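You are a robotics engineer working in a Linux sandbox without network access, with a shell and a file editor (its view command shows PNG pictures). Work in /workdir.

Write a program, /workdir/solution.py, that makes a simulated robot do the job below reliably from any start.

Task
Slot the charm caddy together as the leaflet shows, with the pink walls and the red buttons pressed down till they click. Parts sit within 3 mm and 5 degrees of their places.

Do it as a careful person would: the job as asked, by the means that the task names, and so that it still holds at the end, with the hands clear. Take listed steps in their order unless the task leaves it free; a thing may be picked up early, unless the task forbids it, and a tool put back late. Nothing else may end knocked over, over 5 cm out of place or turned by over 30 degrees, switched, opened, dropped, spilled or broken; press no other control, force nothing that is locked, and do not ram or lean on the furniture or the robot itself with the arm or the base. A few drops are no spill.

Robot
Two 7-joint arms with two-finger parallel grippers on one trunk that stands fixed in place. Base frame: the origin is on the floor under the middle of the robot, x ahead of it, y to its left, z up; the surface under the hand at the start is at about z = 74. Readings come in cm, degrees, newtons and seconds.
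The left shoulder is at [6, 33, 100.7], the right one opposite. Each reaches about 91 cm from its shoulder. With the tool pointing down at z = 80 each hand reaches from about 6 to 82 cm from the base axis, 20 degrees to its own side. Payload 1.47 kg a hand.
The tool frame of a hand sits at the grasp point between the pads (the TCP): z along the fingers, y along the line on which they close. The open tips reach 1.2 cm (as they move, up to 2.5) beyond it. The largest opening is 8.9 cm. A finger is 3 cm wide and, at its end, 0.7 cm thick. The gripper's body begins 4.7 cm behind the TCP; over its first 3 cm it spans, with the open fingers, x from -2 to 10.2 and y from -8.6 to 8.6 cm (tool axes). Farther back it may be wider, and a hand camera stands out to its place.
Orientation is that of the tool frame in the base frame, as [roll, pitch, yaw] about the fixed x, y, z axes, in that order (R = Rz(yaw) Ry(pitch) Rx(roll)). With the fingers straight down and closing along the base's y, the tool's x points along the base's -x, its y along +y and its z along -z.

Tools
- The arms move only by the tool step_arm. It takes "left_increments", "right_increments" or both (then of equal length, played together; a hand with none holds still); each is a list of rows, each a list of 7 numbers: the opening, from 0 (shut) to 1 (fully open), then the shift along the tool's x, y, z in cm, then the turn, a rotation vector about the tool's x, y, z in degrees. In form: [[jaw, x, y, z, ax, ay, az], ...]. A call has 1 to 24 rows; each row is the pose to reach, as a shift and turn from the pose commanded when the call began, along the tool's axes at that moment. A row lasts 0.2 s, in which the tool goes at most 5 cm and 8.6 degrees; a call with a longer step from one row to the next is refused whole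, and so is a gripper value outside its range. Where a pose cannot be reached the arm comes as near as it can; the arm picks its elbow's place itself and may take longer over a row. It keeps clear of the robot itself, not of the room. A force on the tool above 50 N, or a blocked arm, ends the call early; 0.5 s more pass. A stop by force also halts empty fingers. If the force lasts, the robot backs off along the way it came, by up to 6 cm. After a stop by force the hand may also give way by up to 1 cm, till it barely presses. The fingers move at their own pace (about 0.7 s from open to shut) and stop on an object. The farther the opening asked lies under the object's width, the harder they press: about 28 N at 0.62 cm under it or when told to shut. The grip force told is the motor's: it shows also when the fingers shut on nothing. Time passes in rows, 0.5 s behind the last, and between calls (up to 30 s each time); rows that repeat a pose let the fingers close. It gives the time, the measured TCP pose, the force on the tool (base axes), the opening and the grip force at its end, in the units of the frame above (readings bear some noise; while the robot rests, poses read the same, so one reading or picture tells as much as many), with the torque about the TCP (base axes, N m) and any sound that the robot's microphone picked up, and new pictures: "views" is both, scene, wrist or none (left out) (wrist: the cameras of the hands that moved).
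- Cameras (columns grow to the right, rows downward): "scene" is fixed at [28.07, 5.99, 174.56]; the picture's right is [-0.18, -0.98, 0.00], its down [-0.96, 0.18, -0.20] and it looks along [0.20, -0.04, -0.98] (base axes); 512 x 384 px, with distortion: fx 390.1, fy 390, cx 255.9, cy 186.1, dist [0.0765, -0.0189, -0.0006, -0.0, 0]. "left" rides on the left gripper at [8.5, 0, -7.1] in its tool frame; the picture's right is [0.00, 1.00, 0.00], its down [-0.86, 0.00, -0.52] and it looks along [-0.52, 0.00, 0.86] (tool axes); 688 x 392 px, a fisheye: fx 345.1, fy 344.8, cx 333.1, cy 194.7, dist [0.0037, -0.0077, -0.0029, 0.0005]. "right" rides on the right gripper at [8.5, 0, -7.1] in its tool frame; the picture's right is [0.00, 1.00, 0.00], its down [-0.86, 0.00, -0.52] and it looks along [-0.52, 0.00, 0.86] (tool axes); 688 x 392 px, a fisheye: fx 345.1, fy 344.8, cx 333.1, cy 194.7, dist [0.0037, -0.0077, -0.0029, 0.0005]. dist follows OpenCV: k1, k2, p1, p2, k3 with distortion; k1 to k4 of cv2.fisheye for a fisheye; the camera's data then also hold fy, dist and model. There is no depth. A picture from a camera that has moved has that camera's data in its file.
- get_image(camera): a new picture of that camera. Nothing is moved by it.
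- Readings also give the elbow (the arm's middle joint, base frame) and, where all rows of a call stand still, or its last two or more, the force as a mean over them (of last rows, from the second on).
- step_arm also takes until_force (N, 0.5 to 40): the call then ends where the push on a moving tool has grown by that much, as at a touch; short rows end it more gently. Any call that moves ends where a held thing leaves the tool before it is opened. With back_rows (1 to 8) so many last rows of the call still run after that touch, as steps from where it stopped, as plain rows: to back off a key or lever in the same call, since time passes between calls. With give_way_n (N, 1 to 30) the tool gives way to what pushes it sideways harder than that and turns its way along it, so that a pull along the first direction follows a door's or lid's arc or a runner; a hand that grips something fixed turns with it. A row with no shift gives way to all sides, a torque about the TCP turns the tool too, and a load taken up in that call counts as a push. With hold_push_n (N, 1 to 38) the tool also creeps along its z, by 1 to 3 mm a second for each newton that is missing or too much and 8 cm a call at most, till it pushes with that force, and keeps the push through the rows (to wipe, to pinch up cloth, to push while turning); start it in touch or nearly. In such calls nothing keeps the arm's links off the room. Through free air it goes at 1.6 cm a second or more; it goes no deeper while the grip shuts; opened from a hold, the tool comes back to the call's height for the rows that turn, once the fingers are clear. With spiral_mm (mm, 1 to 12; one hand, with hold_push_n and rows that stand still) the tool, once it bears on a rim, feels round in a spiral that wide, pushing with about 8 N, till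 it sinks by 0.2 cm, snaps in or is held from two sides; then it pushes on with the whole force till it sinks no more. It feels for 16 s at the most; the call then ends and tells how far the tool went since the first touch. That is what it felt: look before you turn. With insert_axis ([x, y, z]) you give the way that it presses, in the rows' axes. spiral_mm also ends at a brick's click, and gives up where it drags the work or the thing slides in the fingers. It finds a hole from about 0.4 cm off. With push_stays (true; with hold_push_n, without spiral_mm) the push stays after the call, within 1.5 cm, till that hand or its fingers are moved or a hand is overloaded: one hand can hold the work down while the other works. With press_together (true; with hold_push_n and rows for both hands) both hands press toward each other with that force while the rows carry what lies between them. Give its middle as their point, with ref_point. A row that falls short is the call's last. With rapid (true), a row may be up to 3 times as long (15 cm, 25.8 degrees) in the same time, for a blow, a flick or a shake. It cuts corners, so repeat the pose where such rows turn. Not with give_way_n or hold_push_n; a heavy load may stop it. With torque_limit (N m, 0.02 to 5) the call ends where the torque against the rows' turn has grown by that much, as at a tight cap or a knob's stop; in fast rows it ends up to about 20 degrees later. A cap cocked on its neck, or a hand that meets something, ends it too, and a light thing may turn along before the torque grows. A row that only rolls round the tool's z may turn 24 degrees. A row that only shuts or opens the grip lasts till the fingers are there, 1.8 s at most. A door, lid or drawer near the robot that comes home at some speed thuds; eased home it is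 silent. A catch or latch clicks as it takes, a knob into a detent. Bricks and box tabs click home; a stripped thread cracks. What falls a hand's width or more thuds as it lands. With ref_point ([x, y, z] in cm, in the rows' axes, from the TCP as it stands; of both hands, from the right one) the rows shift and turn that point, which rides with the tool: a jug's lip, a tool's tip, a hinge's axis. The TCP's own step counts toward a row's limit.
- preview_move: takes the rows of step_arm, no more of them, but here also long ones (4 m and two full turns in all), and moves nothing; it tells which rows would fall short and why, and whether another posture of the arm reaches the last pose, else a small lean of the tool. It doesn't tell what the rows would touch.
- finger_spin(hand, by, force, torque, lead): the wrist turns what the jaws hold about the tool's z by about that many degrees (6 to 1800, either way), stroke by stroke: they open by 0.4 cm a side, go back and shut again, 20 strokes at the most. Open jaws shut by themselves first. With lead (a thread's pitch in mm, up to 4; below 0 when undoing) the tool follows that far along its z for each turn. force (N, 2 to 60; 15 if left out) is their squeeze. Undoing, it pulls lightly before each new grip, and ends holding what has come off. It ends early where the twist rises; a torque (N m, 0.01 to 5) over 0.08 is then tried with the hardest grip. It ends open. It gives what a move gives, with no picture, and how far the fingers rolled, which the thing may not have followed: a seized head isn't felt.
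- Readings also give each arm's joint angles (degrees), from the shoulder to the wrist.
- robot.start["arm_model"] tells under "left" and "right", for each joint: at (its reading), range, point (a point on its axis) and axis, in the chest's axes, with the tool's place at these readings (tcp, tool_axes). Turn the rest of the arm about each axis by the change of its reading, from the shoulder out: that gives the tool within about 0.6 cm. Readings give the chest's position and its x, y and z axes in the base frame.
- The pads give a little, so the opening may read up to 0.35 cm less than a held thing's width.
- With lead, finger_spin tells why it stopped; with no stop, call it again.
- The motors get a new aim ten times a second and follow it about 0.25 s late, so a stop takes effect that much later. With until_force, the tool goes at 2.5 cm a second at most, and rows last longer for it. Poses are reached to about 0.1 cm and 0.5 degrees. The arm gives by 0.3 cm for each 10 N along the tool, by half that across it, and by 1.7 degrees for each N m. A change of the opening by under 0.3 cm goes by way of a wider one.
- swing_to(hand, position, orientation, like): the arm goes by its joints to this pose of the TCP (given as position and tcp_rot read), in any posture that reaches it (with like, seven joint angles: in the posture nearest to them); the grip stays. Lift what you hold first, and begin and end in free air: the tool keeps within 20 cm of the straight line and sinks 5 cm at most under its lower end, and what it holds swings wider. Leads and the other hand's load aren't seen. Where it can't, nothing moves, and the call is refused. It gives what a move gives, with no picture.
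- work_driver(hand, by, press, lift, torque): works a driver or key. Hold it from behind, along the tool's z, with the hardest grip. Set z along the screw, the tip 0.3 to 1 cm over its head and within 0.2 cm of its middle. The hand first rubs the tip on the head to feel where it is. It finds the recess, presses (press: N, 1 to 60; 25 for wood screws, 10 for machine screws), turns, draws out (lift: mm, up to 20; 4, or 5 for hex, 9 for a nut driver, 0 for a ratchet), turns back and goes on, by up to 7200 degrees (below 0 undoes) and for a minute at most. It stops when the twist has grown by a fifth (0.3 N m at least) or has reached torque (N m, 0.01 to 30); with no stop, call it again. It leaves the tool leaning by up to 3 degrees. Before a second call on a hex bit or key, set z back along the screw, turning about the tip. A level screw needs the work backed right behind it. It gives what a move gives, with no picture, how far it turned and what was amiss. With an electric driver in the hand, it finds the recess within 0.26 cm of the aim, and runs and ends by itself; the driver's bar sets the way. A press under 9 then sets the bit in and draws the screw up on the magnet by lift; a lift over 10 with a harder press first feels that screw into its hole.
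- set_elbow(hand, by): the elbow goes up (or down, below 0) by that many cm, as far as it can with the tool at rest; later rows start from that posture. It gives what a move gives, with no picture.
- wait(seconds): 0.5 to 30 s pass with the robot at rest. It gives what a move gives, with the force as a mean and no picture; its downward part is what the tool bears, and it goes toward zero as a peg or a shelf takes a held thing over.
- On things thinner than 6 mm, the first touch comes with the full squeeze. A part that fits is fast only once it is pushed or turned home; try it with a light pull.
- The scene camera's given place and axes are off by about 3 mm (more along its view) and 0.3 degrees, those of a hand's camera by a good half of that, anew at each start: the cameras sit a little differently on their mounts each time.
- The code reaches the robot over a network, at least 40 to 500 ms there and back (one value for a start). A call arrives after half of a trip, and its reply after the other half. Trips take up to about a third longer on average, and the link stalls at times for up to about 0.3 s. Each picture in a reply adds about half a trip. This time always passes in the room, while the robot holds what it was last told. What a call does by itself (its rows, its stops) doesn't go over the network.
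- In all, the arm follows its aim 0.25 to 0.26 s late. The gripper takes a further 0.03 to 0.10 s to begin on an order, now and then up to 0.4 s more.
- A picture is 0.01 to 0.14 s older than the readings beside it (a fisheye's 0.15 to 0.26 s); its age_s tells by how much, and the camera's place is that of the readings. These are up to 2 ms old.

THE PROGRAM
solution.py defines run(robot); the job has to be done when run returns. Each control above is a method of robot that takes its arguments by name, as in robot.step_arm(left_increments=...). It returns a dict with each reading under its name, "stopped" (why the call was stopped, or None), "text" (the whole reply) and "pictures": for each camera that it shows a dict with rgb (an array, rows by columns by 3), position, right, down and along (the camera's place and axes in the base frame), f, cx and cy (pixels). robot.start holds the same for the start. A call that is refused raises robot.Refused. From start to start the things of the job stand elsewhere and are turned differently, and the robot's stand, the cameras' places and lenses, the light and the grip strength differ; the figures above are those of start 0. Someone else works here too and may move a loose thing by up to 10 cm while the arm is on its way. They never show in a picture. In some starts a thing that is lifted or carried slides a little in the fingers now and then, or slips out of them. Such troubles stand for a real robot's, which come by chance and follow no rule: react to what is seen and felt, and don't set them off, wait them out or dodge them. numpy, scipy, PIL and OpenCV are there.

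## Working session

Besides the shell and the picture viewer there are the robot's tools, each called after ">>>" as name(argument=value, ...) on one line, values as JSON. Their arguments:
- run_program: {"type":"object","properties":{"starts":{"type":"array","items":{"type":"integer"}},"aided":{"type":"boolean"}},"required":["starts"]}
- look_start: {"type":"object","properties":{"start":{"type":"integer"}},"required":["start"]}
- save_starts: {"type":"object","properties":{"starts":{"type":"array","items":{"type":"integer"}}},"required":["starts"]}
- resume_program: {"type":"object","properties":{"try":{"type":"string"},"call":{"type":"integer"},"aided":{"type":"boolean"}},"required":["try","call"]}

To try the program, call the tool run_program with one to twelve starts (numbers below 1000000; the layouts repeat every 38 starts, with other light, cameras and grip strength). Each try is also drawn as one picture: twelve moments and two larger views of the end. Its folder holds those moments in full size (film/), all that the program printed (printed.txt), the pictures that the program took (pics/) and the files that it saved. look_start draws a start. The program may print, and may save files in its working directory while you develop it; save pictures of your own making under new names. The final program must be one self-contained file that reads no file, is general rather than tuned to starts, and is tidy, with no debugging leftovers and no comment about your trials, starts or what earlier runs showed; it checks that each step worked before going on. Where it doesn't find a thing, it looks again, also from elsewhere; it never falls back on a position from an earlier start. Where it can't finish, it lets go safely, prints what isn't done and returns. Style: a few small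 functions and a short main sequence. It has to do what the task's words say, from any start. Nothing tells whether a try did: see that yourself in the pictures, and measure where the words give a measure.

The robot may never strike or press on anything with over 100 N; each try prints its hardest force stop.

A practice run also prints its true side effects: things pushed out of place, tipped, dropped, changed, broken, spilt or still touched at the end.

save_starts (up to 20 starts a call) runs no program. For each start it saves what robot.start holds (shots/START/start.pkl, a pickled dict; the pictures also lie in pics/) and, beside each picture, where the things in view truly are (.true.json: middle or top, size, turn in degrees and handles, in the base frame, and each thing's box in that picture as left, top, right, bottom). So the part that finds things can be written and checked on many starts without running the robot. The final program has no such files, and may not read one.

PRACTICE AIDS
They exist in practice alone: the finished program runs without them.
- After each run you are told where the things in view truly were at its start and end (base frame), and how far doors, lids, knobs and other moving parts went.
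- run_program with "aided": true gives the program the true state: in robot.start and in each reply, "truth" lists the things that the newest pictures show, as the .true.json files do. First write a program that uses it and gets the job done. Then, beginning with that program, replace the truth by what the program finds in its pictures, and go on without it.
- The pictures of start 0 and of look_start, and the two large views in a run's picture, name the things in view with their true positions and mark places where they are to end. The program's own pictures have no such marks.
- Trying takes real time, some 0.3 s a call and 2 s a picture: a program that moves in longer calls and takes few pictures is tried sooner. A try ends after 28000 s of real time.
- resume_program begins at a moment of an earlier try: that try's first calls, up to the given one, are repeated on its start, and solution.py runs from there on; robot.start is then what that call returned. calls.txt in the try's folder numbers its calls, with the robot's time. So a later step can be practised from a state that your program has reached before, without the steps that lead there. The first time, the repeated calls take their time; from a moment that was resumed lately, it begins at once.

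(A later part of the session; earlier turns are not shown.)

```bash
cd /workdir && ls && cat build.sh && wc -l src/* && cat src/e_steps.py
```

```text
__pycache__
build.sh
bx.sh
dev
mont.py
pics
runs
shots
solution.py
src
src_v3
src_v4
src_v5
src_v6
start0
v
#!/bin/sh
# build.sh [final]  : final = without the development wrappers
cd /workdir; cat src/[a-z]_*.py > solution.py
[ "$1" = final ] || cat > /tmp/tail.py <<X


import io as _io, contextlib as _cl
_run2 = run
def run(robot):
    buf = open('log.txt', 'w')
    try:
        with _cl.redirect_stdout(buf): _run2(robot)
    finally:
        buf.close(); print(''.join(l for l in open('log.txt') if not l[:6].strip().replace('.', '').isdigit())[-300:])
X
[ "$1" = final ] || cat dev/debug.py /tmp/tail.py >> solution.py
python3 -m py_compile solution.py
  222 src/a_geom.py
  346 src/b_vision.py
  167 src/c_arm.py
  278 src/d_plan.py
  592 src/e_steps.py
 1605 total


# ---------------------------------------------------------------- the workplace

class Cell:
    """The robot and what it knows of the kit; clicks counts the joints heard to snap and not to pop since."""

    def __init__(self, robot):
        self.robot, self.reply, self.clicks = robot, robot.start, 0
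        self.arms = [Arm(self, "left"), Arm(self, "right")]
        flat = pose(UP * TABLE)

        def racked(shape, y):
            return Part(shape, pose((0, y, TABLE + 1.2)), TABLE + 3)

        self.floor, self.long_rack = Part(FLOOR, flat), Part(LONG_RACK, flat)
        self.groups = [self.floor.group, grouped(racked(LONG_WALL, -2.5), racked(LONG_WALL, 2.5), self.long_rack),
                       grouped(racked(END_WALL, -5), racked(END_WALL, 5), racked(DIVIDER, 0), Part(END_RACK, flat)),
                       [Part(BAR, flat)], [Part(BUTTON, flat)], [Part(BUTTON, flat)]]
        self.parts = [part for group in self.groups for part in group]
        self.back, self.bench = None, None

    def call(self, control, **arguments):
        try:
            reply = getattr(self.robot, control)(**arguments)
        except self.robot.Refused as refusal:
            raise Trouble(f"the robot refused a move ({refusal})")
        self.reply = {**self.reply, **reply}
        heard = reply.get("heard") or ""
        self.clicks -= heard.count("pop")
        for arm in self.arms:
            arm.check_hold()
        self.clicks += heard.count("snap")

    def picture(self, camera):
        self.call("get_image", camera=camera)
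        return self.reply["pictures"][camera]

    def other(self, arm):
        return self.arms[arm is self.arms[0]]

    def standing(self, without=()):
        """The things on the table, not those in a hand."""
        return [part for part in self.parts if part not in without and all(arm.held is not part for arm in self.arms)]

    def carried(self):
        return [Part(arm.held.shape, arm.T @ arm.grip) for arm in self.arms if arm.held]

    def obstacles(self, without=()):
        return np.vstack([apply(part.T, part.shape.points[::3]) for part in self.standing(without)])

    def loose(self, shape=None):
        return [part for part in coloured(self.parts) if shape in (None, part.shape) and part not in self.floor.group]


def travel(cell, arm, goal):
    """Take the hand over everything in between, to goal or as far above it as is safe; False if it gets stuck."""
    start = arm.T
    obstacles = cell.obstacles()
    way = np.linspace(start[:2, 3], goal[:2, 3], 30)
    near = norm(obstacles[:, None, :2] - way).min(1) < 12
    top = max(TABLE + 8, obstacles[near, 2].max(initial=0)) + 1.5
    points = hand_points(0.0)
    if arm.held:
        slack = 2.0 * UP * arm.held.shape.standing
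        points = np.vstack([points, apply(arm.grip, arm.held.shape.corners - slack)])
    rises = [max(0, top - apply(T, points)[:, 2].min()) for T in (start, goal)]
    arrived = (rises[0] < 0.3 or arm.shift(UP * rises[0])) and arm.move(shifted(goal, UP * rises[1]), 3.0)
    arm.raise_elbow()
    return arrived


def park(cell, arm):
    """Take a hand out of the way; by its joints if it is stuck or its forearm has spun over."""
    place = [32, 42 * arm.side, 103]
    yaw = arm.bearing(place) + arm.side * np.clip(arm.wrist_turn(arm.T), 35, 325)
    stuck = norm(arm.T[:3, 3] - place) > 3 and not travel(cell, arm, tool(place, yaw))
    if stuck or (arm.spun_over and not arm.held):
        arm.shift(UP * max(0, 108 - arm.T[2, 3]), until_force=8)
        cell.call("swing_to", hand=arm.name, position=place, orientation=[180, 0, arm.bearing(place)],
                  like=[0, -40, 0, 140, 0, 80, 0])


def go_over(cell, arm, goal):
    """Bring a hand over a pose, with the other hand out of the way."""
    park(cell, cell.other(arm))
    if (arm.spun_over and not arm.held) or not travel(cell, arm, goal):
        park(cell, arm)
        if not travel(cell, arm, goal):
            raise Trouble("the hand does not get to its place")


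def come_down(cell, arm, goal):
    """Come down on a pose from straight above; False if the hand met something."""
    if norm(arm.T[:2, 3] - goal[:2, 3]) > 1.5 or norm(turn_of(inv(arm.T) @ goal)) > 12:
        go_over(cell, arm, goal)
    return arm.move(goal, until_force=4)


# ---------------------------------------------------------------- looking

def overviews(cell, forward):
    """Pictures of the whole work area from both hands and the scene camera."""
    views = []
    for arm in cell.arms:
        place = np.array([50 + forward, 15 * arm.side + 3, 108])
        arm.opening = arm.opening if arm.held else FULL_GAP
        go_over(cell, arm, tool(place, arm.bearing(place) + 22 * arm.side))
        views.append(arm.look())
    park(cell, arm)
    return views + [View(cell.picture("scene"))]


def survey(cell, groups):
    """Find the groups; what is not seen is looked for again from other places."""
    known = [part for part in cell.standing() if all(part not in group for group in groups)]
    for forward in (0, 12, -10):
        views = overviews(cell, forward)
        for group in list(groups):
            if find(group, views, known):
                groups = [other for other in groups if other is not group]
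                known += group
        if not groups:
            return
    raise Trouble(f"the {groups[0][0].shape.name} was not found")


def follow(cell, group, views, reaches):
    """Bring a group's pose up to date; False if the views don't show it near there."""
    trial, others = copies(group), cell.standing(group) + cell.carried()
    seen = fit(trial, views, reaches) and any((match(trial, view, others) or 0) > 0.55 for view in views)
    if seen:
        move_group(group, trial[0].T @ inv(group[0].T))
    return seen


def sighting(cell, arm, group, reaches=(14, 7, 3, 2)):
    """Look, and follow a group; returns the view, or None if it doesn't show the group."""
    view = arm.look()
    return view if follow(cell, group, [view], reaches) else None


def views_around(cell, arm, centre, stations):
    """Pictures of a place with the hand turned different ways; a station is a wrist turn and an offset."""
    views = []
    for wound, offset in stations if arm.wrist_turn(arm.T) < 180 else stations[::-1]:
        yaw = arm.bearing(centre) + arm.side * wound
        go_over(cell, arm, tool(apply(pose(centre, yaw), offset), yaw))
        views.append(arm.look())
    return views


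def locate(cell, part, near):
    """Find how a part lies near a place, from high up first, then from close by; measure its neighbours too."""
    others = cell.standing([part])

    def circle(centre, offset):
        arm = cell.arms[int(centre[1] < 0)]
        arm.opening = FULL_GAP
        return views_around(cell, arm, centre, [(wound, offset) for wound in (60, 180, 300)])

    for places in ([near], [near, (58, 22), (58, -22)]):
        views = circle(np.append(near[:2], TABLE), (-8, 0, 24)) if len(places) == 1 else overviews(cell, 0) + overviews(cell, 12)
        if find_fallen(part, views, others, places):
            close = circle(part.middle, (-4, 0, 11))
            if find_fallen(part, close + views[:3], others, [part.middle]):
                break
    else:
        raise Trouble(f"the {part.shape.name} that fell was not found")
    if part.shape is BUTTON:
        read_attitude(part, close)
    part.T = shifted(part.T, UP * max(0, TABLE - apply(part.T, part.shape.corners)[:, 2].min()))
    for other in coloured(others):
        if other is other.group[0] and not other.doubtful and norm(other.place - part.middle) < 18:
            follow(cell, other.group, [view.ignoring([part]) for view in close], (14, 7, 3, 2))
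    part.doubtful = False


def refind(cell, arm, group):
    """Find a group that is no longer where it was."""
    if group[0].handled:
        locate(cell, group[0], group[0].middle)
    elif group[0].shape is BUTTON or not find(group, [arm.look(), View(cell.picture("scene"))], cell.standing(group)):
        survey(cell, [group])


def watch(cell, arm, part, grasp):
    """Measure a part's group from above and beside a grasp, so that no plate is edge-on; None if it has moved."""
    T = part.T @ grasp
    aside = 5 * T[:3, 1] * np.sign(T[:3, 1] @ (arm.shoulder - T[:3, 3]))
    go_over(cell, arm, tool(T[:3, 3] + aside + UP * 9, yaw_of(T), max(0, lean_of(T))))
    view = sighting(cell, arm, part.group)
    if view is None:
        refind(cell, arm, part.group)
    return view if norm((part.T @ grasp - T)[:3, 3]) < 2 else None


def watch_floor(cell, arm, seat):
    """Measure the floor and what is on it from the side of a seat, with an arm that holds nothing."""
    arm.opening, tried = FULL_GAP, []
    for _ in range(4):
        tried.append(lookout(cell, arm, cell.floor.T @ seat, tried))
        if norm((tried[-1] - arm.T)[:3, 3]) > 6:
            travel(cell, arm, tried[-1])
        view = sighting(cell, arm, cell.floor.group)
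        if view:
            return view
        refind(cell, arm, cell.floor.group)
    raise Trouble("the floor is not seen clearly")


def measure_grip(cell, arm, side, own):
    """Correct the held part's pose in the hand if a side view and the hand's own show that it has slid."""
    shape, seen, others = arm.held.shape, copies(cell.floor.group), cell.standing()
    fit(seen, [side], (4, 2))
    side.camera = cell.floor.T @ inv(seen[0].T) @ side.camera
    side, own = [view.ignoring(coloured(others, shape.colour)) for view in (side, own)]
    expected = arm.T @ arm.grip

    def merit(slide):
        return (match([Part(shape, expected @ pose(slide))], side, others) or 0) + 0.04 * (not any(slide))

    slides = product(range(-8, 9), [0], range(-3, 2) if shape.standing else [0])
    held = Part(shape, expected @ pose((0, 0, 0) if merit((0, 0, 0)) > 0.9 else max(slides, key=merit)))
    fit([held], [side], (14, 7, 3), (1, 0, 1, 0, 5, 0))
    if fit([held], [side, own], (6, 3, 2), (1, 0.1, 1, 0, 5, 0)) > 50:
        slid = inv(expected) @ held.T
        if norm(slid[:3, 3]) > 0.25 or norm(turn_of(slid)) > 1:
            arm.grip = arm.grip @ slid


def calibrate(cell, arm):
    """Learn how a hand's camera really sits, from views of the floor with the hand turned different ways."""
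    for _ in range(3):
        views = views_around(cell, arm, cell.floor.place, [(30, (-8, 0, 24)), (110, (0, -7, 13)), (250, (0, 7, 13))])
        mount, agreement = fit_mount(cell.floor.group, views)
        if agreement > 0.6 and all((match(cell.floor.group, view) or 1) > 0.6 for view in views):
            arm.mount = mount
            return
        refind(cell, arm, cell.floor.group)
    raise Trouble("the camera's views of the floor disagree")


# ---------------------------------------------------------------- sliding things closer

def slide(cell, part, plan, press):
    """Slide a thing over the table with the fingertips, pressing on it or hooked behind it."""
    arm, grasp = plan.arm, plan.grasp.T
    arm.opening = plan.grasp.opening
    if coloured(part.group) and not part.handled and not watch(cell, arm, part, grasp):
        return
    come_down(cell, arm, shifted(part.T @ grasp, UP * 1.0))
    touched = not arm.shift(-UP * (1.8 if press else 1.0), 0.3, until_force=3)
    if press and touched:
        arm.shift(-UP * 0.35)
    if press == touched:
        start = arm.T
        arm.move(shifted(plan.goal @ inv(part.T) @ start, -UP * 0.35 * press), 0.6, until_force=15)
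        step = arm.T @ inv(start)
        move_group(part.group, pose(step[:3, 3] * [1, 1, 0], yaw_of(step)))
    arm.shift(UP * 7)
    if coloured(part.group) and not part.handled and not sighting(cell, arm, part.group, (25, 12, 5, 2)):
        refind(cell, arm, part.group)


def plan_slide(cell, part, points, yaws, goal):
    return choose(cell, part, touches(part, apply(part.T, points), yaws, LEANS, 7.0), [goal])


def bring_floor(cell):
    """Slide the floor to where both hands can work on it."""
    for _ in range(3):
        goal = floor_goal(cell)
        if np.allclose(goal, cell.floor.T):
            return
        plan = plan_slide(cell, cell.floor, [(0, 0, 1), (3, 0, 1), (-3, 0, 1)], range(0, 360, 45), goal)
        slide(cell, cell.floor, plan, press=True)


def bring_rack(cell):
    """Draw the long walls' rack closer if a wall is out of reach."""
    rack, arm = cell.long_rack, cell.arms[0]
    for _ in range(3):
        far = np.sign(rack.T[:3, 1] @ (rack.place - arm.shoulder))
        inward = -far * rack.T[:3, 1]
        wall = max(coloured(rack.group), key=lambda part: -inward @ part.place)
        needs = [min(arm.stretch(shifted(wall.T @ grasp.T, inward * way + UP * 3))
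                     for grasp in grasps(LONG_WALL) if grasp.cost < 0.75) for way in range(15)]
        if needs[0] < 63.2:
            return
        way = np.argmax(np.array(needs) < 62.2) + 0.5
        behind = apply(inv(rack.T), wall.place)[1] + far * 3.4
        plan = plan_slide(cell, rack, [(0, behind, 4.8)], (90, 270), shifted(rack.T, inward * (way + 1.2)))
        slide(cell, rack, plan, press=False)


def return_rack(cell, home):
    rack = cell.long_rack
    if norm(rack.place - home[:3, 3]) > 2.5:
        slide(cell, rack, plan_slide(cell, rack, [(0, -2.5, 3), (0, 2.5, 3)], (90, 270), home), press=True)


# ---------------------------------------------------------------- picking up and setting down

def take_aim(cell, arm, part, grasp):
    """Bring the open fingers just over a part and measure it; False if it has been moved meanwhile."""
    views = [watch(cell, arm, part, grasp)]
    if views[0] is None:
        return False
    fit([part], views, (8, 4, 2), (2, 0.3, 0, 0, 0, 2))
    if not come_down(cell, arm, raised(part.T @ grasp, 4)):
        return False
    if lean_of(grasp) > -12:
        planned = part.place
        views.append(sighting(cell, arm, [part]))
        if views[1] is None or norm(part.place - planned) > 0.7:
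            return False
        fit([part], views, (3, 2))
    return arm.move(raised(part.T @ grasp, 3.5), until_force=4)


def close_on(arm, part, grasp):
    """Shut the fingers; False, with the fingers open again, if the part is not between them."""
    arm.set_opening(0.0)
    if abs(arm.read("finger_gap") - grasp.width) > 0.25 + 0.06 * grasp.width:
        arm.set_opening(grasp.opening)
        return False
    arm.held, arm.grip, arm.width = part, inv(grasp.T), arm.read("finger_gap")
    arm.grip[[0, 2], 3] = apply(inv(arm.T), part.place)[[0, 2]]
    part.join([])
    part.handled, part.doubtful, part.failures = True, True, []
    return True


def grip(arm, part, grasp):
    """Lower the fingers round a part, shut them and lift it a little; False if that fails."""
    T = part.T @ grasp.T
    if not (arm.move(raised(T, 1), 0.6, until_force=4) and arm.move(raised(T, -grasp.deeper), 0.25, until_force=3)):
        arm.draw_back(0.1 + tip_length(grasp.width) - tip_length(grasp.opening))
    held = arm.T[2, 3] < T[2, 3] + 0.35 and close_on(arm, part, grasp)
    arm.draw_back(3, 0.8)
    return held


def pick(cell, part, plan):
    """Pick a part up as planned; False if that fails."""
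    arm, planned = plan.arm, part.T @ plan.grasp.T
    arm.opening = plan.grasp.opening
    ready = come_down(cell, arm, raised(planned, 3.5)) if part.handled else take_aim(cell, arm, part, plan.grasp.T)
    if not (ready and grip(arm, part, plan.grasp)):
        part.failures.append((arm, planned))
        part.doubtful = part.handled
    return arm.held is part


def lower(arm, place, entry):
    """Lower the held part into a place, creeping where it enters and lands; returns how high over it it stops."""
    goal = place @ inv(arm.grip)
    stages = [(entry + 0.6, 2.5), (entry - 0.5, CREEP), (0.7, 0.4)] if entry > 2 else [(entry + 0.6, 2.5)]
    for height, step in stages + [(-0.5, CREEP)]:
        if not arm.move(shifted(goal, UP * height), step, until_force=4):
            break
    return arm.T[2, 3] - goal[2, 3]


def release(arm):
    arm.held = None
    arm.set_opening(min(FULL_GAP, arm.width + 1.8))
    arm.shift(UP * 6)


def set_down(cell, arm, attitude):
    """Put the held part on a free patch of the table."""
    part, place = arm.held, free_place(cell, arm, attitude)
    come_down(cell, arm, shifted(place @ inv(arm.grip), UP * 4))
    lower(arm, place, 1.0)
    part.T, part.above = place, 0.0
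    release(arm)


# ---------------------------------------------------------------- after a fall

def hand_over(cell, giver):
    """Pass a wall that is held by its edges to the other hand, which takes it by its faces; False if that fails."""
    taker, wall = cell.other(giver), giver.held
    T, grasp = meeting(cell, giver)
    go_over(cell, giver, T @ inv(giver.grip))
    taker.opening = grasp.opening
    for _ in range(2):
        wall.T = giver.T @ giver.grip
        if not travel(cell, taker, wall.T @ grasp.T @ pose((0, 0, -11))):
            break
        fit([wall], [giver.look(), taker.look()], (20, 10, 5, 2), (1, 1, 1, 8, 8, 8))
        giver.grip, T = inv(giver.T) @ wall.T, wall.T @ grasp.T
        if taker.move(T @ pose((0, 0, -5))) and taker.move(T, 0.8, until_force=4) and close_on(taker, wall, grasp):
            giver.held = None
            giver.set_opening(giver.width + 2)
            giver.move(giver.T @ pose((0, 0, -7)))
            return True
        taker.move(taker.T @ pose((0, 0, -8)))
    return False


def set_right(cell, arm):
    """Stand a lying wall that a hand has picked up, or give a tipped button a quarter turn toward upright."""
    normal = arm.grip[:3, 1]
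    if arm.held.shape is BUTTON:
        set_down(cell, arm, tool((0, 0, 0), 0, sum(STEEPEST) - lean_of(arm.T)) @ arm.grip)
    elif abs(normal[1]) < 0.25 and hand_over(cell, arm):
        set_down(cell, cell.other(arm), pose())
    else:
        set_down(cell, arm, tool((0, 0, 0), 0, np.degrees(np.arctan(-normal[0] / normal[2]))) @ arm.grip)


def make_room(cell, part):
    """Set aside what keeps the hands from a part, or draw the part out; False if neither can be done."""
    in_the_way = neighbour_in_the_way(cell, part)
    if in_the_way:
        if pick(cell, *in_the_way):
            set_down(cell, in_the_way[1].arm, pose())
    else:
        plan = plan_drag(cell, part)
        if plan.cost > HOPELESS:
            return False
        part.handled = True
        slide(cell, part, plan, press=True)
    part.doubtful, part.failures = part.handled, []
    return True


# ---------------------------------------------------------------- assembling

GENTLE, FIRM, HARD = 7, 12, 18


def hover(cell, arm, seat):
    """Hold a part just over its seat, with the floor and the grip measured; False if that failed."""
    floor, other = cell.floor, cell.other(arm)
    for height in (KINDS[arm.held.shape].entry + 5, KINDS[arm.held.shape].entry + 1.4):
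        planned = floor.place
        free = come_down(cell, arm, shifted(floor.T @ seat @ inv(arm.grip), UP * height))
        side = watch_floor(cell, other, seat)
        if not free or norm(floor.place - planned) > 1.2:
            return False
        own = arm.look()
        fit(floor.group, [side, own], (4, 2))
        if arm.held.shape is not BUTTON:
            measure_grip(cell, arm, side, own)
    return True


def sink(cell, arm, place):
    """Lower the held part into a place, and push one that clicks until it does; returns how high it stays."""
    kind, clicks = KINDS[arm.held.shape], cell.clicks
    height = lower(arm, place, kind.entry)
    for force, depth in ((GENTLE, 0), (FIRM, 0.2)):
        if kind.clicks and cell.clicks <= clicks and height < kind.entry - depth:
            arm.shift(-UP, CREEP, until_force=force)
    return 0.0 if kind.clicks and cell.clicks > clicks else height


def insert(cell, arm, seat):
    """Put the held part into its seat, feeling around it if need be; returns how high it stays, None if it isn't in."""
    entry = KINDS[arm.held.shape].entry
    for reach in (0, 0.2, 0.2, 0.35, 0.2):
        if not hover(cell, arm, seat):
            arm.shift(UP * 4.5, 0.8)
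            continue
        for nudge in dict.fromkeys([(0, 0), (reach, 0), (-reach, 0), (0, reach), (0, -reach)]):
            height = sink(cell, arm, cell.floor.T @ seat @ pose((*nudge, 0)))
            if height < min(1.2, entry - 0.3):
                return height
            arm.shift(UP * 1.5, 0.5)
            if arm.load() > 1.7:
                arm.shift(-UP * 1.5, CREEP, until_force=4)
                return height
            arm.shift(UP * max(0, entry - height), 0.8)
    return None


def press(cell, part, force):
    """Press a part down with the shut fingertips; returns the arm, and how high the part stays over its seat."""
    top = part.shape.height + BUTTON_DOME * (part.shape is BUTTON)
    spots = apply(part.T, [(x, 0, top) for x in ((-3.6, 3.6) if part.shape is LONG_WALL else (0,))])
    _, arm, grasp, _ = choose(cell, part, touches(part, spots, range(0, 360, 90), LEANS[:7], 0.0), [part.T])
    arm.opening, T = 0.0, part.T @ grasp.T
    if come_down(cell, arm, shifted(T, UP * (min(2, KINDS[part.shape].entry) + 0.6))):
        arm.move(shifted(T, -UP * 1.5), CREEP, until_force=4)
    arm.shift(-UP * 1.5, CREEP, until_force=force)
    height = arm.T[2, 3] - T[2, 3]
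    arm.shift(UP * 5)
    return arm, height


def confirm(cell, arm, part, height):
    """Make sure, by feel and sight, that a part just let go sits in its seat; press it down if need be."""
    for force in (GENTLE, FIRM, HARD):
        if height > 0.25:
            arm, height = press(cell, part, force)
    seat = inv(cell.floor.T) @ part.T
    if -0.6 < height < 0.35:
        if (match([part], watch_floor(cell, cell.other(arm), seat), cell.standing([part])) or 0) > 0.55:
            return True
    part.join([])
    locate(cell, part, part.middle)
    if norm(part.middle - apply(cell.floor.T @ seat, part.shape.middle)) < 0.35:
        part.T = cell.floor.T @ seat
        part.join(cell.floor.group)
    return part in cell.floor.group


def click_home(cell):
    """Press the parts that click, the latest first, while one has not clicked or has popped out; False if in vain."""
    parts = [part for part in cell.floor.group[:0:-1] if KINDS[part.shape].clicks]
    for force, part in product((GENTLE, FIRM, GENTLE), parts):
        if cell.clicks < len(parts):
            press(cell, part, force)
    clicked, cell.clicks = cell.clicks >= len(parts), len(parts)
    return clicked


def fit_part(cell, arm, seat):
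    """Take the held part to its seat (in the floor's frame); False if it isn't there in the end."""
    part, floor = arm.held, cell.floor
    height = insert(cell, arm, seat)
    if height is None:
        set_down(cell, arm, pose())
        return False
    release(arm)
    part.T, part.above, part.doubtful = floor.T @ seat, 0.0, False
    part.join(floor.group)
    return confirm(cell, arm, part, height)


def attempt(cell, shape):
    """Take one step toward fitting a part of some kind; True once it is in its seat."""
    for part in cell.loose():
        if part.doubtful:
            locate(cell, part, part.middle)
    part = min(cell.loose(shape), key=lambda part: (not part.handled, part.upright, norm(part.place - cell.floor.place)))
    plan = plan_pick(cell, part)
    if plan.cost > HOPELESS and len(part.group) == 1 and make_room(cell, part):
        return False
    seat = None if plan.goal is None else inv(cell.floor.T) @ plan.goal
    if not pick(cell, part, plan):
        return False
    return set_right(cell, plan.arm) if seat is None else fit_part(cell, plan.arm, seat)


def install(cell, shape):
    for _ in range(24):
        try:
            if attempt(cell, shape):
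                return
        except Dropped as drop:
            release(drop.arm)
    raise Trouble(f"the {shape.name} could not be fitted")


def assemble(cell):
    survey(cell, cell.groups)
    cell.back = cell.obstacles()[:, 0].max() + 3
    cell.bench = cv2.convexHull(cell.obstacles()[:, :2].astype(np.float32))
    rack_home = cell.long_rack.T
    bring_rack(cell)
    drawn = cell.long_rack.T @ inv(rack_home)
    bring_floor(cell)
    for arm in cell.arms[::-1]:
        calibrate(cell, arm)
    clicked = True
    for shape, kind in KINDS.items():
        for _ in kind.seats:
            install(cell, shape)
            clicked &= click_home(cell)
        if shape is LONG_WALL:
            return_rack(cell, inv(drawn) @ cell.long_rack.T)
    if not clicked:
        raise Trouble("a wall or a button was not heard to click")


def run(robot):
    cell = Cell(robot)
    try:
        assemble(cell)
    except Trouble as trouble:
        left_over = [part.shape.name for shape in KINDS for part in cell.loose(shape)]
        print(f"Not finished: {trouble}. Still to be fitted: {', '.join(left_over) or 'nothing else'}.")
    for arm in sorted(cell.arms, key=lambda arm: arm.held is None):
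        with suppress(Trouble):
            if arm.held:
                set_down(cell, arm, pose(yaw=-yaw_of(arm.T)) @ arm.T @ arm.grip)
            park(cell, arm)
```

```bash
cd /workdir && cat src/a_geom.py src/b_vision.py
```

```text
"""Slot the charm caddy together: long walls, divider, end walls, handle bar, buttons.

Lengths are in cm, angles in degrees, poses are 4 x 4 matrices in the base frame.
A part's frame has its origin at the middle of its foot, x along it and z up.
"""
from collections import namedtuple
from contextlib import suppress
from copy import copy
from functools import lru_cache
from itertools import product

import cv2
import numpy as np
from scipy import ndimage
from scipy.optimize import least_squares
from scipy.spatial import KDTree
from scipy.spatial.transform import Rotation

TABLE = 74.0
UP = np.array([0.0, 0.0, 1.0])


class Trouble(Exception):
    """A step did not work out."""


class Dropped(Trouble):
    """The held part has left the fingers."""

    def __init__(self, arm, part):
        super().__init__(f"the {part.shape.name} slipped out of the fingers")
        self.arm = arm


# ---------------------------------------------------------------- poses

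def pose(place=(0, 0, 0), yaw=0.0, pitch=0.0, roll=0.0):
    T = np.eye(4)
    T[:3, :3] = Rotation.from_euler("xyz", [roll, pitch, yaw], degrees=True).as_matrix()
    T[:3, 3] = place
    return T


def apply(T, points):
    return np.asarray(points, float) @ T[:3, :3].T + T[:3, 3]


def shifted(T, by):
    T = T.copy()
    T[:3, 3] += by
    return T


def inv(T):
    return np.linalg.inv(T)


def yaw_of(T):
    return np.degrees(np.arctan2(-T[0, 1], T[1, 1]))


def turn_of(T):
    return Rotation.from_matrix(T[:3, :3]).as_rotvec(degrees=True)


def twist(values):
    """The pose of a shift and a rotation vector."""
    T = pose(values[:3])
    T[:3, :3] = Rotation.from_rotvec(values[3:6], degrees=True).as_matrix()
    return T


def norm(v, axis=-1):
    return np.linalg.norm(v, axis=axis)


def unit(v):
    return v / (norm(v)[..., None] + 1e-12)


# ---------------------------------------------------------------- the kit

def mirrored(half):
    return list(half) + [(-u, v) for u, v in half[::-1] if u != 0]


def rounded(half_x, half_y, radius, centre=(0, 0), steps=5):
    ring = []
    for k, (sx, sy) in enumerate([(1, 1), (-1, 1), (-1, -1), (1, -1)]):
        for a in np.radians(90 * k + 90 * (np.arange(steps) + 0.5) / steps):
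            ring.append((centre[0] + sx * (half_x - radius) + radius * np.cos(a),
                         centre[1] + sy * (half_y - radius) + radius * np.sin(a)))
    return ring


def subdivided(ring, step):
    ring = np.asarray(ring, float)
    return np.vstack([np.linspace(a, b, int(norm(b - a) / step) + 1, endpoint=False)
                      for a, b in zip(ring, np.roll(ring, -1, 0))])


def depth_in(ring, spot):
    """How far a spot lies inside a polygon."""
    return cv2.pointPolygonTest(np.float32(ring), (float(spot[0]), float(spot[1])), True)


class Shape:
    """A coloured plate: a counter-clockwise outline with holes, standing or lying."""

    def __init__(self, name, colour, outline, holes, thickness, standing):
        self.name, self.colour, self.thickness, self.standing = name, colour, thickness, standing
        axes = np.array([[1.0, 0, 0], [0, 0, 1], [0, -1, 0]]) if standing else np.eye(3)
        lift = np.zeros(3) if standing else UP * thickness / 2
        rings = [outline] + [hole[::-1] for hole in holes]
        self.half = axes[2] * thickness / 2
        self.rings = [subdivided(ring, 1.5) @ axes[:2] + lift for ring in rings]
        self.corners = np.vstack([self.rings[0] + self.half, self.rings[0] - self.half])
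        self.height = self.corners[:, 2].max()
        self.middle, self.extent = UP * self.height / 2, self.corners[:, :2].max(0)
        edges = [e for ring in rings for e in self._edges(np.asarray(ring) @ axes[:2] + lift)]
        self.points, self.tangents, self.faces_a, self.faces_b = np.array(edges).transpose(1, 0, 2)
        face = np.array([spot for spot in product(np.arange(-9, 13, 0.2), repeat=2) if depth_in(outline, spot) > 0])
        self.skin = np.vstack([self.points] + [face @ axes[:2] + lift + sign * self.half for sign in (1, -1)])

    def _edges(self, ring):
        """Points on the convex edges, each with its direction and its two faces' normals."""
        across = unit(self.half)
        for before, a, b in zip(np.roll(ring, 1, 0), ring, np.roll(ring, -1, 0)):
            side, last = np.cross(unit(b - a), across), np.cross(unit(a - before), across)
            count = max(1, round(norm(b - a) / 0.25))
            for i, sign in product(range(count), (1, -1)):
                yield a + (b - a) * (i + 0.5) / count + sign * self.half, unit(b - a), side, sign * across
            if np.cross(last, side) @ across > 0:
                for s in np.linspace(-0.6, 0.6, 4):
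                    yield a + s * self.half, across, last, side


def notch(x, mouth, end):
    return [(x + 0.36, mouth), (x + 0.36, end), (x - 0.36, end), (x - 0.36, mouth)]


CROSS_FOOT = notch(4.0, 0, 2.5)[::-1] + [(5.6, 0)]
HEART = mirrored([(0, 5.3), (1.05, 6.35), (1.2, 7.1), (0.95, 7.7), (0.5, 7.85), (0, 7.4)])
FLOOR = Shape("floor", "teal", rounded(9.0, 5.8, 0.8),
              [rounded(1.26, 0.36, 0.01, c, 1) for c in product((-3.6, 3.6), (-4.0, 4.0))], 1.0, False)
LONG_WALL = Shape("long wall", "pink", mirrored(
    [(2.4, 0.9), (2.4, 0), (4.8, 0), (4.8, 0.9), (8.8, 0.9), (8.8, 5.9)]
    + notch(7.2, 5.9, 3.4) + notch(0, 5.9, 3.4)[:2]), [], 0.6, True)
DIVIDER = Shape("divider", "yellow", mirrored(CROSS_FOOT + [(5.6, 5.0)]), [], 0.6, True)
END_WALL = Shape("end wall", "blue", mirrored(
    CROSS_FOOT + [(5.6, 5.5), (1.4, 10.4), (0.3, 10.4), (0.3, 11.8), (0.1, 12.1)]), [HEART], 0.6, True)
BAR = Shape("handle bar", "green", rounded(8.8, 1.3, 1.2),
            [rounded(0.37, 0.37, 0.37, (x, 0), 2) for x in (-7.2, 7.2)], 1.0, False)
BUTTON = Shape("button", "red", rounded(1.0, 1.0, 1.0), [], 1.05, False)
BUTTON_DOME = 0.35
LONG_RACK = Shape("rack", None, rounded(7.5, 4.7, 0.01, steps=1), [], 3.0, False)
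END_RACK = Shape("rack", None, rounded(6.0, 7.2, 0.01, steps=1), [], 3.0, False)


class Part:
    """A thing on the table. Its group lists what moves with it; under `above` it is hidden."""

    def __init__(self, shape, T, above=0.0):
        self.shape, self.T, self.above, self.group = shape, T, above, [self]
        self.handled, self.doubtful, self.failures = False, False, []

    @property
    def place(self):
        return self.T[:3, 3]

    @property
    def middle(self):
        return apply(self.T, self.shape.middle)

    @property
    def upright(self):
        return self.T[2, 2] > 0.75

    def join(self, group):
        self.group.remove(self)
        self.group = group
        group.append(self)


def grouped(*parts):
    for part in parts[1:]:
        part.join(parts[0].group)
    return parts[0].group


def copies(parts, motion=np.eye(4)):
    return [Part(part.shape, motion @ part.T, part.above) for part in parts]


def move_group(group, motion):
    for part in group:
        part.T = motion @ part.T


class Relief:
    """Maps of how high some parts rise over each square millimetre, and within growing margins around it."""
    GROWTH = (1, 2, 2, 2, 3, 4, 5, 6)

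    def __init__(self, parts):
        points = np.vstack([apply(part.T, part.shape.skin) for part in parts])
        self.origin = points[:, :2].min(0) - 3
        cells = ((points[:, :2] - self.origin) * 10).astype(int)
        self.last = cells.max(0) + 30
        tops = np.zeros(self.last + 1, np.float32)
        np.maximum.at(tops, tuple(cells.T), points[:, 2])
        maps = [cv2.morphologyEx(tops, cv2.MORPH_CLOSE, np.ones((7, 7)))]
        for radius in self.GROWTH:
            maps.append(cv2.dilate(maps[-1], cv2.getStructuringElement(cv2.MORPH_ELLIPSE, (2 * radius + 1,) * 2)))
        self.maps = np.dstack(maps[1:])

    def heights(self, points):
        return self.maps[tuple(np.clip((points[:, :2] - self.origin) * 10, 0, self.last).astype(int).T)]

    def clearance(self, points):
        """How far the points keep from the parts; below 0 if they would come to rest on one well short."""
        over = 2 * (np.min(points[:, 2:] - self.heights(points), 0) + 0.3)
        return max(over[0], -1) if over[0] < 0 else np.hypot(np.cumsum(self.GROWTH) / 10 - 0.1, np.maximum(over, 0)).min()


# ---------------------------------------------------------------- seeing

HUES = {"red": (0, 10, 0.25), "yellow": (58, 18, 0.42), "green": (125, 28, 0.14),
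        "teal": (178, 20, 0.16), "blue": (224, 20, 0.22), "pink": (334, 15, 0.16)}
WORK_AREA = np.array([[26.0, -52.0], [92.0, 56.0]])


class View:
    """A picture with its camera; mount corrects the camera's given pose."""

    def __init__(self, picture, mount=None):
        self.picture = picture
        self.given = pose(picture["position"])
        self.given[:3, :3] = np.transpose([picture[k] for k in ("right", "down", "along")])
        self.camera = self.given if mount is None else self.given @ mount
        rgb = picture["rgb"].astype(np.float32) / 255
        value = rgb.max(2)
        grey = rgb[(value > 0.25) & (value < 0.96) & (np.ptp(rgb, axis=2) < 0.2 * value)]
        if len(grey) > 500:
            rgb /= np.median(grey / grey.mean(1, keepdims=True), 0)
        self.hue, self.saturation, self.value = cv2.split(cv2.cvtColor(rgb, cv2.COLOR_RGB2HSV))
        self.size = np.array(self.hue.shape[::-1])
        self.ignored = np.zeros(self.hue.shape, np.uint8)
        self._chroma = {}

    def project(self, points, camera=None):
        p, k = self.picture, self.picture["dist"]
        local = apply(inv(self.camera if camera is None else camera), points)
        r = norm(local[..., :2]) + 1e-9
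        t = np.arctan2(r, local[..., 2])
        if p["model"] == "fisheye":
            t = np.minimum(t, 1.6)
            radius = t * np.polyval([k[3], k[2], k[1], k[0], 1], t * t)
        else:
            t = np.tan(np.minimum(t, 0.95))
            radius = t * np.polyval([k[4], k[1], k[0], 1], t * t)
        return local[..., :2] * (radius / r)[..., None] * [p["f"], p["fy"]] + [p["cx"], p["cy"]]

    def on_plane(self, pixel, z):
        """Where a pixel's ray meets the level z."""
        p = self.picture
        offset = (np.asarray(pixel) - [p["cx"], p["cy"]]) / [p["f"], p["fy"]]
        t = np.linspace(0, 1.4, 60)
        rays = np.stack([np.sin(t), 0 * t, np.cos(t)], 1)
        t = np.interp(norm(offset), (self.project(rays, np.eye(4))[:, 0] - p["cx"]) / p["f"], t)
        ray = self.camera[:3, :3] @ np.append(unit(offset) * np.sin(t), np.cos(t))
        return self.camera[:3, 3] + ray * (z - self.camera[2, 3]) / min(ray[2], -1e-3)

    def shows(self, pixels, margin=2):
        return np.all((pixels >= margin) & (pixels < self.size - 1 - margin), axis=-1)

    def chroma(self, colour):
        """How strongly each pixel has one of the kit's colours."""
        if colour not in self._chroma:
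            hue, width, _ = HUES[colour]
            off = np.abs((self.hue - hue + 180) % 360 - 180)
            self._chroma[colour] = np.clip((width - off) / 5 + 0.5, 0, 1) * self.saturation * self.value
        return self._chroma[colour]

    def mask(self, colour):
        return self.chroma(colour) > np.maximum(0.06, HUES[colour][2] * self.value)

    def outline(self, parts):
        """The pixels that the parts cover."""
        image = np.zeros(self.hue.shape, np.uint8)
        for part in parts:
            faces = []
            for sign in (1, -1):
                rings = [apply(part.T, ring + sign * part.shape.half) for ring in part.shape.rings]
                rings = [np.maximum(ring, [-np.inf, -np.inf, part.above]) for ring in rings]
                faces.append([np.rint(self.project(ring) * 8).astype(np.int32) for ring in rings])
                cv2.fillPoly(image, faces[-1], 1, shift=3)
            for a, b in zip(*faces):
                for quad in np.stack([a, np.roll(a, 1, 0), np.roll(b, 1, 0), b], 1):
                    cv2.fillConvexPoly(image, quad, 1, shift=3)
        return image

    def ignoring(self, parts):
        """The same view, without the edges on and around some parts."""
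        view = copy(self)
        view.ignored = cv2.dilate(self.outline(parts), np.ones((5, 5)))
        return view

    def edges(self, part, reach):
        """Points of a part's silhouette, the pixels where its colour ends near them, and the normals there."""
        shape, local = part.shape, apply(inv(part.T), self.camera[:3, 3])
        sight = local - shape.points
        rim = np.sum(sight * shape.faces_a, 1) * np.sum(sight * shape.faces_b, 1) < 0
        points = apply(part.T, shape.points)
        pixels = self.project(points)
        rim &= self.shows(pixels, 4) & (points[:, 2] > part.above)
        points, pixels = points[rim], pixels[rim]
        if not len(points):
            return points, pixels, pixels

        def seen(direction):
            return self.project(points + 0.02 * direction[rim] @ part.T[:3, :3].T) - pixels

        normals = unit(seen(shape.tangents))[:, ::-1] * [1, -1]
        normals *= np.sign(np.sum(normals * seen(shape.faces_a + shape.faces_b), 1))[:, None]
        steps = np.arange(-reach - 2, reach + 2.1, 0.5)
        line = (pixels[:, None] + normals[:, None] * steps[:, None]).astype(np.float32)
        profile = cv2.remap(self.chroma(shape.colour), line, None, cv2.INTER_LINEAR, borderMode=cv2.BORDER_REPLICATE)
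        inside, outside = profile[:, :-8], profile[:, 8:]
        fall = profile[:, 3:-5] - profile[:, 5:-3]
        merit = fall / (inside + 0.05) * (inside > 0.07) * (outside < 0.35 * inside)
        merit *= np.exp(-0.5 * (steps[4:-4] / reach) ** 2)
        best, rows = merit.argmax(1), np.arange(len(points))
        window = profile[rows[:, None], best[:, None] + np.arange(9)]
        share = np.clip((window - window[:, -1:]) / (window[:, :1] - window[:, -1:] + 1e-6), 0, 1)
        offset = steps[best] + 0.5 * (share.sum(1) - 0.5)
        pixels = pixels + normals * offset[:, None]
        good = (merit[rows, best] > 0.08) & (ndimage.map_coordinates(self.ignored, pixels.T[::-1], order=0) == 0)
        return points[good], pixels[good], normals[good]


def coloured(parts, colour=None):
    return [part for part in parts if part.shape.colour and colour in (None, part.shape.colour)]


def rim_of(view, parts):
    """The parts' pixels and a thin band around them."""
    body = view.outline(parts)
    width = int(np.clip(np.sqrt(body.sum()) / 10, 2, 6))
    band = cv2.dilate(body, np.ones((3, 3)), iterations=width + 1) - cv2.dilate(body, np.ones((3, 3)))
    return body > 0, band > 0


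def match(parts, view, others=()):
    """Near 1 where the view shows the parts as posed; None if they are hidden."""
    counts = np.zeros(5)
    for colour in {part.shape.colour for part in coloured(parts)}:
        lead, mask = coloured(parts, colour), view.mask(colour)
        body, band = rim_of(view, lead)
        clear = (view.value > 0.16) & (view.outline([p for p in coloured([*parts, *others]) if p not in lead]) == 0)
        clear = (clear | body & mask) & (view.ignored == 0)
        counts += [np.sum(area) for area in (body, body & clear, body & clear & mask, band & clear, band & clear & mask)]
    whole, inside, inside_hits, outside, outside_hits = counts
    return None if inside < max(12, 0.2 * whole) else inside_hits / inside - outside_hits / max(1, outside)


def edge_gaps(found, reach, motion, mount=None):
    """How far, in pixels, the model's edges lie from those found in the pictures; stray ones count for less."""
    gaps = np.concatenate([
        np.sum((view.project(apply(motion, points), None if mount is None else view.given @ mount) - pixels) * normals, 1)
        for view, points, pixels, normals in found])
    scale = max(0.6, reach / 3)
    return scale * np.sign(gaps) * np.sqrt(np.log1p((gaps / scale) ** 2))


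LEVEL = (30, 30, 0, 0, 0, 90)


def fit(parts, views, reaches=(10, 5, 2.5, 2), play=LEVEL):
    """Move the parts as one until their edges lie on the pictures' edges; returns how many do.

    play: how far they may shift along and turn about the first part's axes.
    """
    free = np.flatnonzero(play[:5] if parts[0].shape is BUTTON else play)
    spread, moved, close = np.array(play, float)[free], np.zeros(len(free)), 0
    for reach in reaches:
        frame = parts[0].T
        found = [(view, *view.edges(part, reach)) for view in views for part in coloured(parts)]
        if sum(len(item[1]) for item in found) < 10:
            return 0

        def motion(values):
            return frame @ twist(values @ np.eye(6)[free]) @ inv(frame)

        result = least_squares(lambda x: np.append(edge_gaps(found, reach, motion(x)), (moved + x) / spread),
                               0 * moved, max_nfev=15, ftol=1e-4)
        moved, close = moved + result.x, int(np.sum(np.abs(result.fun[:-len(free)]) < 0.7))
        move_group(parts, motion(result.x))
    return close


def fit_mount(parts, views):
    """Find how a hand's camera sits from several views of the same parts; also returns the share of edges that agree."""
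    mount = np.zeros(6)
    for reach in (12, 6, 3, 2, 2):
        frame = parts[0].T
        found = [(view, *view.edges(part, reach)) for view in views for part in coloured(parts)]

        def motion(x):
            return frame @ pose((x[6], x[7], 0), x[8]) @ inv(frame)

        result = least_squares(lambda x: np.append(edge_gaps(found, reach, motion(x), twist(x)) + x[9], x[:6] / 0.1),
                               np.append(mount, np.zeros(4)), max_nfev=20, ftol=1e-4)
        mount = result.x[:6]
        move_group(parts, motion(result.x))
        for view in views:
            view.camera = view.given @ twist(mount)
    return twist(mount), np.mean(np.abs(result.fun) < 0.7)


def search(group, view):
    """Look for a group all over a view; returns the motions that may take it there."""
    trial = copies(group)
    shape = group[0].shape
    lead = coloured(trial, shape.colour)
    middle = np.mean([part.place for part in lead], 0)
    level = (max(lead[0].above, middle[2]) + middle[2] + shape.height) / 2
    mask = view.mask(shape.colour)
    _, _, stats, centres = cv2.connectedComponentsWithStats(mask.astype(np.uint8))
    found = []

    def put(place, yaw):
        for part, real in zip(trial, group):
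            part.T = pose(place * [1, 1, 0], yaw) @ shifted(real.T, -middle * [1, 1, 0])

    for area, centre in zip(stats[1:, 4], centres[1:]):
        seed = view.on_plane(centre, level)
        if area < 10 or np.any(seed[:2] < WORK_AREA[0]) or np.any(seed[:2] > WORK_AREA[1]):
            continue
        put(seed, 0)
        if not 0.08 < area / (view.outline(lead).sum() + 1) < 8:
            continue
        guesses = []
        for yaw in [0] if shape is BUTTON else range(-84, 90, 12):
            put(seed, yaw)
            body, band = rim_of(view, lead)
            if not body.any() or not band.any():
                continue
            x, y, w, h = cv2.boundingRect((body | band).astype(np.uint8))
            kernel = (body / body.sum() - band / band.sum())[y:y + h, x:x + w].astype(np.float32)
            pad = max(w, h) // 2
            window = np.pad(mask, pad)[y:y + h + 2 * pad, x:x + w + 2 * pad].astype(np.float32)
            _, merit, _, at = cv2.minMaxLoc(cv2.matchTemplate(window, kernel, cv2.TM_CCORR))
            guesses.append((merit, view.on_plane(centre + at - pad, level), yaw))
        merit, place, yaw = max(guesses, key=lambda guess: guess[0], default=(0, None, 0))
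        if merit > 0.25:
            put(place, yaw)
            scale = 25 / max(25, norm(place - view.camera[:3, 3]))
            fit(trial, [view], (2 + round(12 * scale), 2 + round(4 * scale), 2))
            found.append(trial[0].T @ inv(group[0].T))
    return found


def find(group, views, others):
    """Put a group where the views together show it best; False if they don't show it."""
    best, best_merit = None, 0.45
    for motion in [motion for view in views for motion in search(group, view)]:
        trial = copies(group, motion)
        if any(other.shape is trial[0].shape and norm((other.place - trial[0].place)[:2]) < 1.5 for other in others):
            continue
        merits = []
        for view in views:
            seen = copies(trial)
            fit(seen, [view], (4, 2), (0.5, 0.5, 0, 0, 0, 2))
            merits.append(match(seen, view, others))
        merits = sorted(merit for merit in merits if merit is not None)[-2:]
        merit = np.sum(merits) / (len(merits) + 0.15) if merits else 0
        if merit > best_merit:
            best, best_merit = motion, merit
    if best is not None:
        move_group(group, best)
        fit(group, views, (4, 2))
    return best is not None


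def likely_poses(shape, views, near, relief, rng):
    """Poses near a place in which a part would fill its colour's patches, from a random search."""
    images = [np.where(view.ignored, 0.4, view.mask(shape.colour)) for view in views]

    def seen(points):
        return sum(ndimage.map_coordinates(image, np.moveaxis(view.project(points), -1, 0)[::-1], order=0, cval=0.4)
                   for view, image in zip(views, images))

    grid = np.mgrid[-24:24:0.8, -24:24:0.8, 0.4:15:0.8].reshape(3, -1).T + [*near[:2], TABLE]
    radius = norm(shape.corners - shape.middle).max()
    grid = grid[grid[:, 2] < np.maximum(TABLE, relief.heights(grid)[:, -1]) + radius + 1]
    votes = seen(grid)
    weights = np.exp(1.5 * votes) * (votes >= 0.6 * votes.max())
    places = rng.choice(grid, 9000, p=weights / weights.sum())
    rolls = rng.choice([0, 45, 90, 90, 135] if shape.standing else [0], len(places))
    turns = Rotation.from_euler("xz", np.stack([rolls, rng.uniform(0, 360, len(places))], 1), degrees=True)
    rim = rng.permutation(len(shape.points))[:50]
    outline = (shape.points[rim] - shape.middle) * (shape.half == 0)
    for spread in (1.0, 0.8, 0.6, 0.4, 0.25, 0.15):
        probes = outline + np.multiply.outer([-1, 1], shape.faces_a[rim]) * min(0.35 + spread, shape.height / 2)
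        values = seen(np.einsum("nij,skj->nski", turns.as_matrix(), probes) + places[:, None, None]).mean(2)
        best = np.argsort(values[:, 1] - values[:, 0])[:round(60 * spread)]
        found = [twist([*place, *turn]) @ pose(-shape.middle)
                 for place, turn in zip(places[best], turns[best].as_rotvec(degrees=True))]
        best = np.repeat(best, 2000 // len(best))
        steps = rng.normal(size=(len(best), 6)) * rng.uniform(0, spread, (len(best), 1)) * tumble(shape)
        places, turns = places[best] + steps[:, :3] / 2, turns[best] * Rotation.from_rotvec(steps[:, 3:] / 2, degrees=True)
    return found


def tumble(shape):
    """How far a fallen part's pose is in doubt."""
    return 3, 3, 3, 30 * shape.standing, 30 * (shape is not BUTTON), 30


def in_rack(part, others):
    return any(not rack.shape.colour and np.all(np.abs(apply(inv(rack.T), part.middle)[:2]) < rack.shape.extent)
               for rack in others)


def supported(part, relief):
    """Whether a part rests on the table or on other parts, unlike its pictures on the leaflet."""
    points = apply(part.T, part.shape.points)
    return part.middle[2] > TABLE - 0.5 and min(points[:, 2].min() - TABLE, relief.clearance(points)) < 1.5


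def find_fallen(part, views, others, places):
    """Put a part that may lie anyhow, near one of some places, where the views show it; False if they don't."""
    views = [view.ignoring(coloured(others, part.shape.colour)) for view in views]
    best, best_merit, relief, rng = None, 0.5, Relief(others), np.random.default_rng(0)
    for T in [part.T] + [T for near in 2 * places for T in likely_poses(part.shape, views, near, relief, rng)[::4]]:
        trial = Part(part.shape, T)
        trial.above = TABLE + 3 if trial.shape.standing and T[2, 2] > 0.6 and in_rack(trial, others) else 0
        fit([trial], views, (8, 4, 2), tumble(part.shape))
        merits = sorted(merit for merit in (match([trial], view, others) for view in views) if merit is not None)
        merits = merits[len(merits) // 3:]
        if sum(merits) / (len(merits) + 0.3) > best_merit and supported(trial, relief):
            best, best_merit = trial, sum(merits) / (len(merits) + 0.3)
    if best:
        part.T, part.above = best.T, best.above
    return best is not None


def hollowness(button, views):
    """How much darker than its rim the middle of a button's foot looks; None if no view shows the foot."""
    ring = np.array([(np.cos(a), np.sin(a), 0) for a in np.radians(range(0, 360, 30))])
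    contrasts = []
    for view in views:
        inner, outer = [view.project(apply(button.T, np.vstack([r * ring for r in radii])))
                        for radii in ((0.1, 0.25), (0.6, 0.75))]
        if unit(button.place - view.camera[:3, 3]) @ button.T[:3, 2] > 0.35 and view.shows(outer).all():
            inner, outer = [ndimage.map_coordinates(view.value, pixels.T[::-1], order=1) for pixels in (inner, outer)]
            contrasts.append(1 - np.percentile(inner, 30) / (np.median(outer) + 0.01))
    return np.median(contrasts) if contrasts else None


def read_attitude(button, views):
    """Tell from close views whether a button stands, lies on its side or lies on its head."""
    trials = [Part(BUTTON, pose(button.middle, yaw, 0, roll) @ pose(-BUTTON.middle))
              for yaw, roll in [(0, 0)] + [(yaw, 90) for yaw in range(0, 180, 10)]]
    best = max(trials, key=lambda trial: fit([trial], views, (4, 2), (1, 1, 1, 0, 0, 0)) * (1.1 if trial.upright else 1))
    ends = [best, Part(BUTTON, best.T @ pose(2 * BUTTON.middle, roll=180))]
    contrasts = [hollowness(end, views) for end in ends]
    button.T = ends[np.argmax([0.2 if contrast is None else contrast for contrast in contrasts])].T
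```

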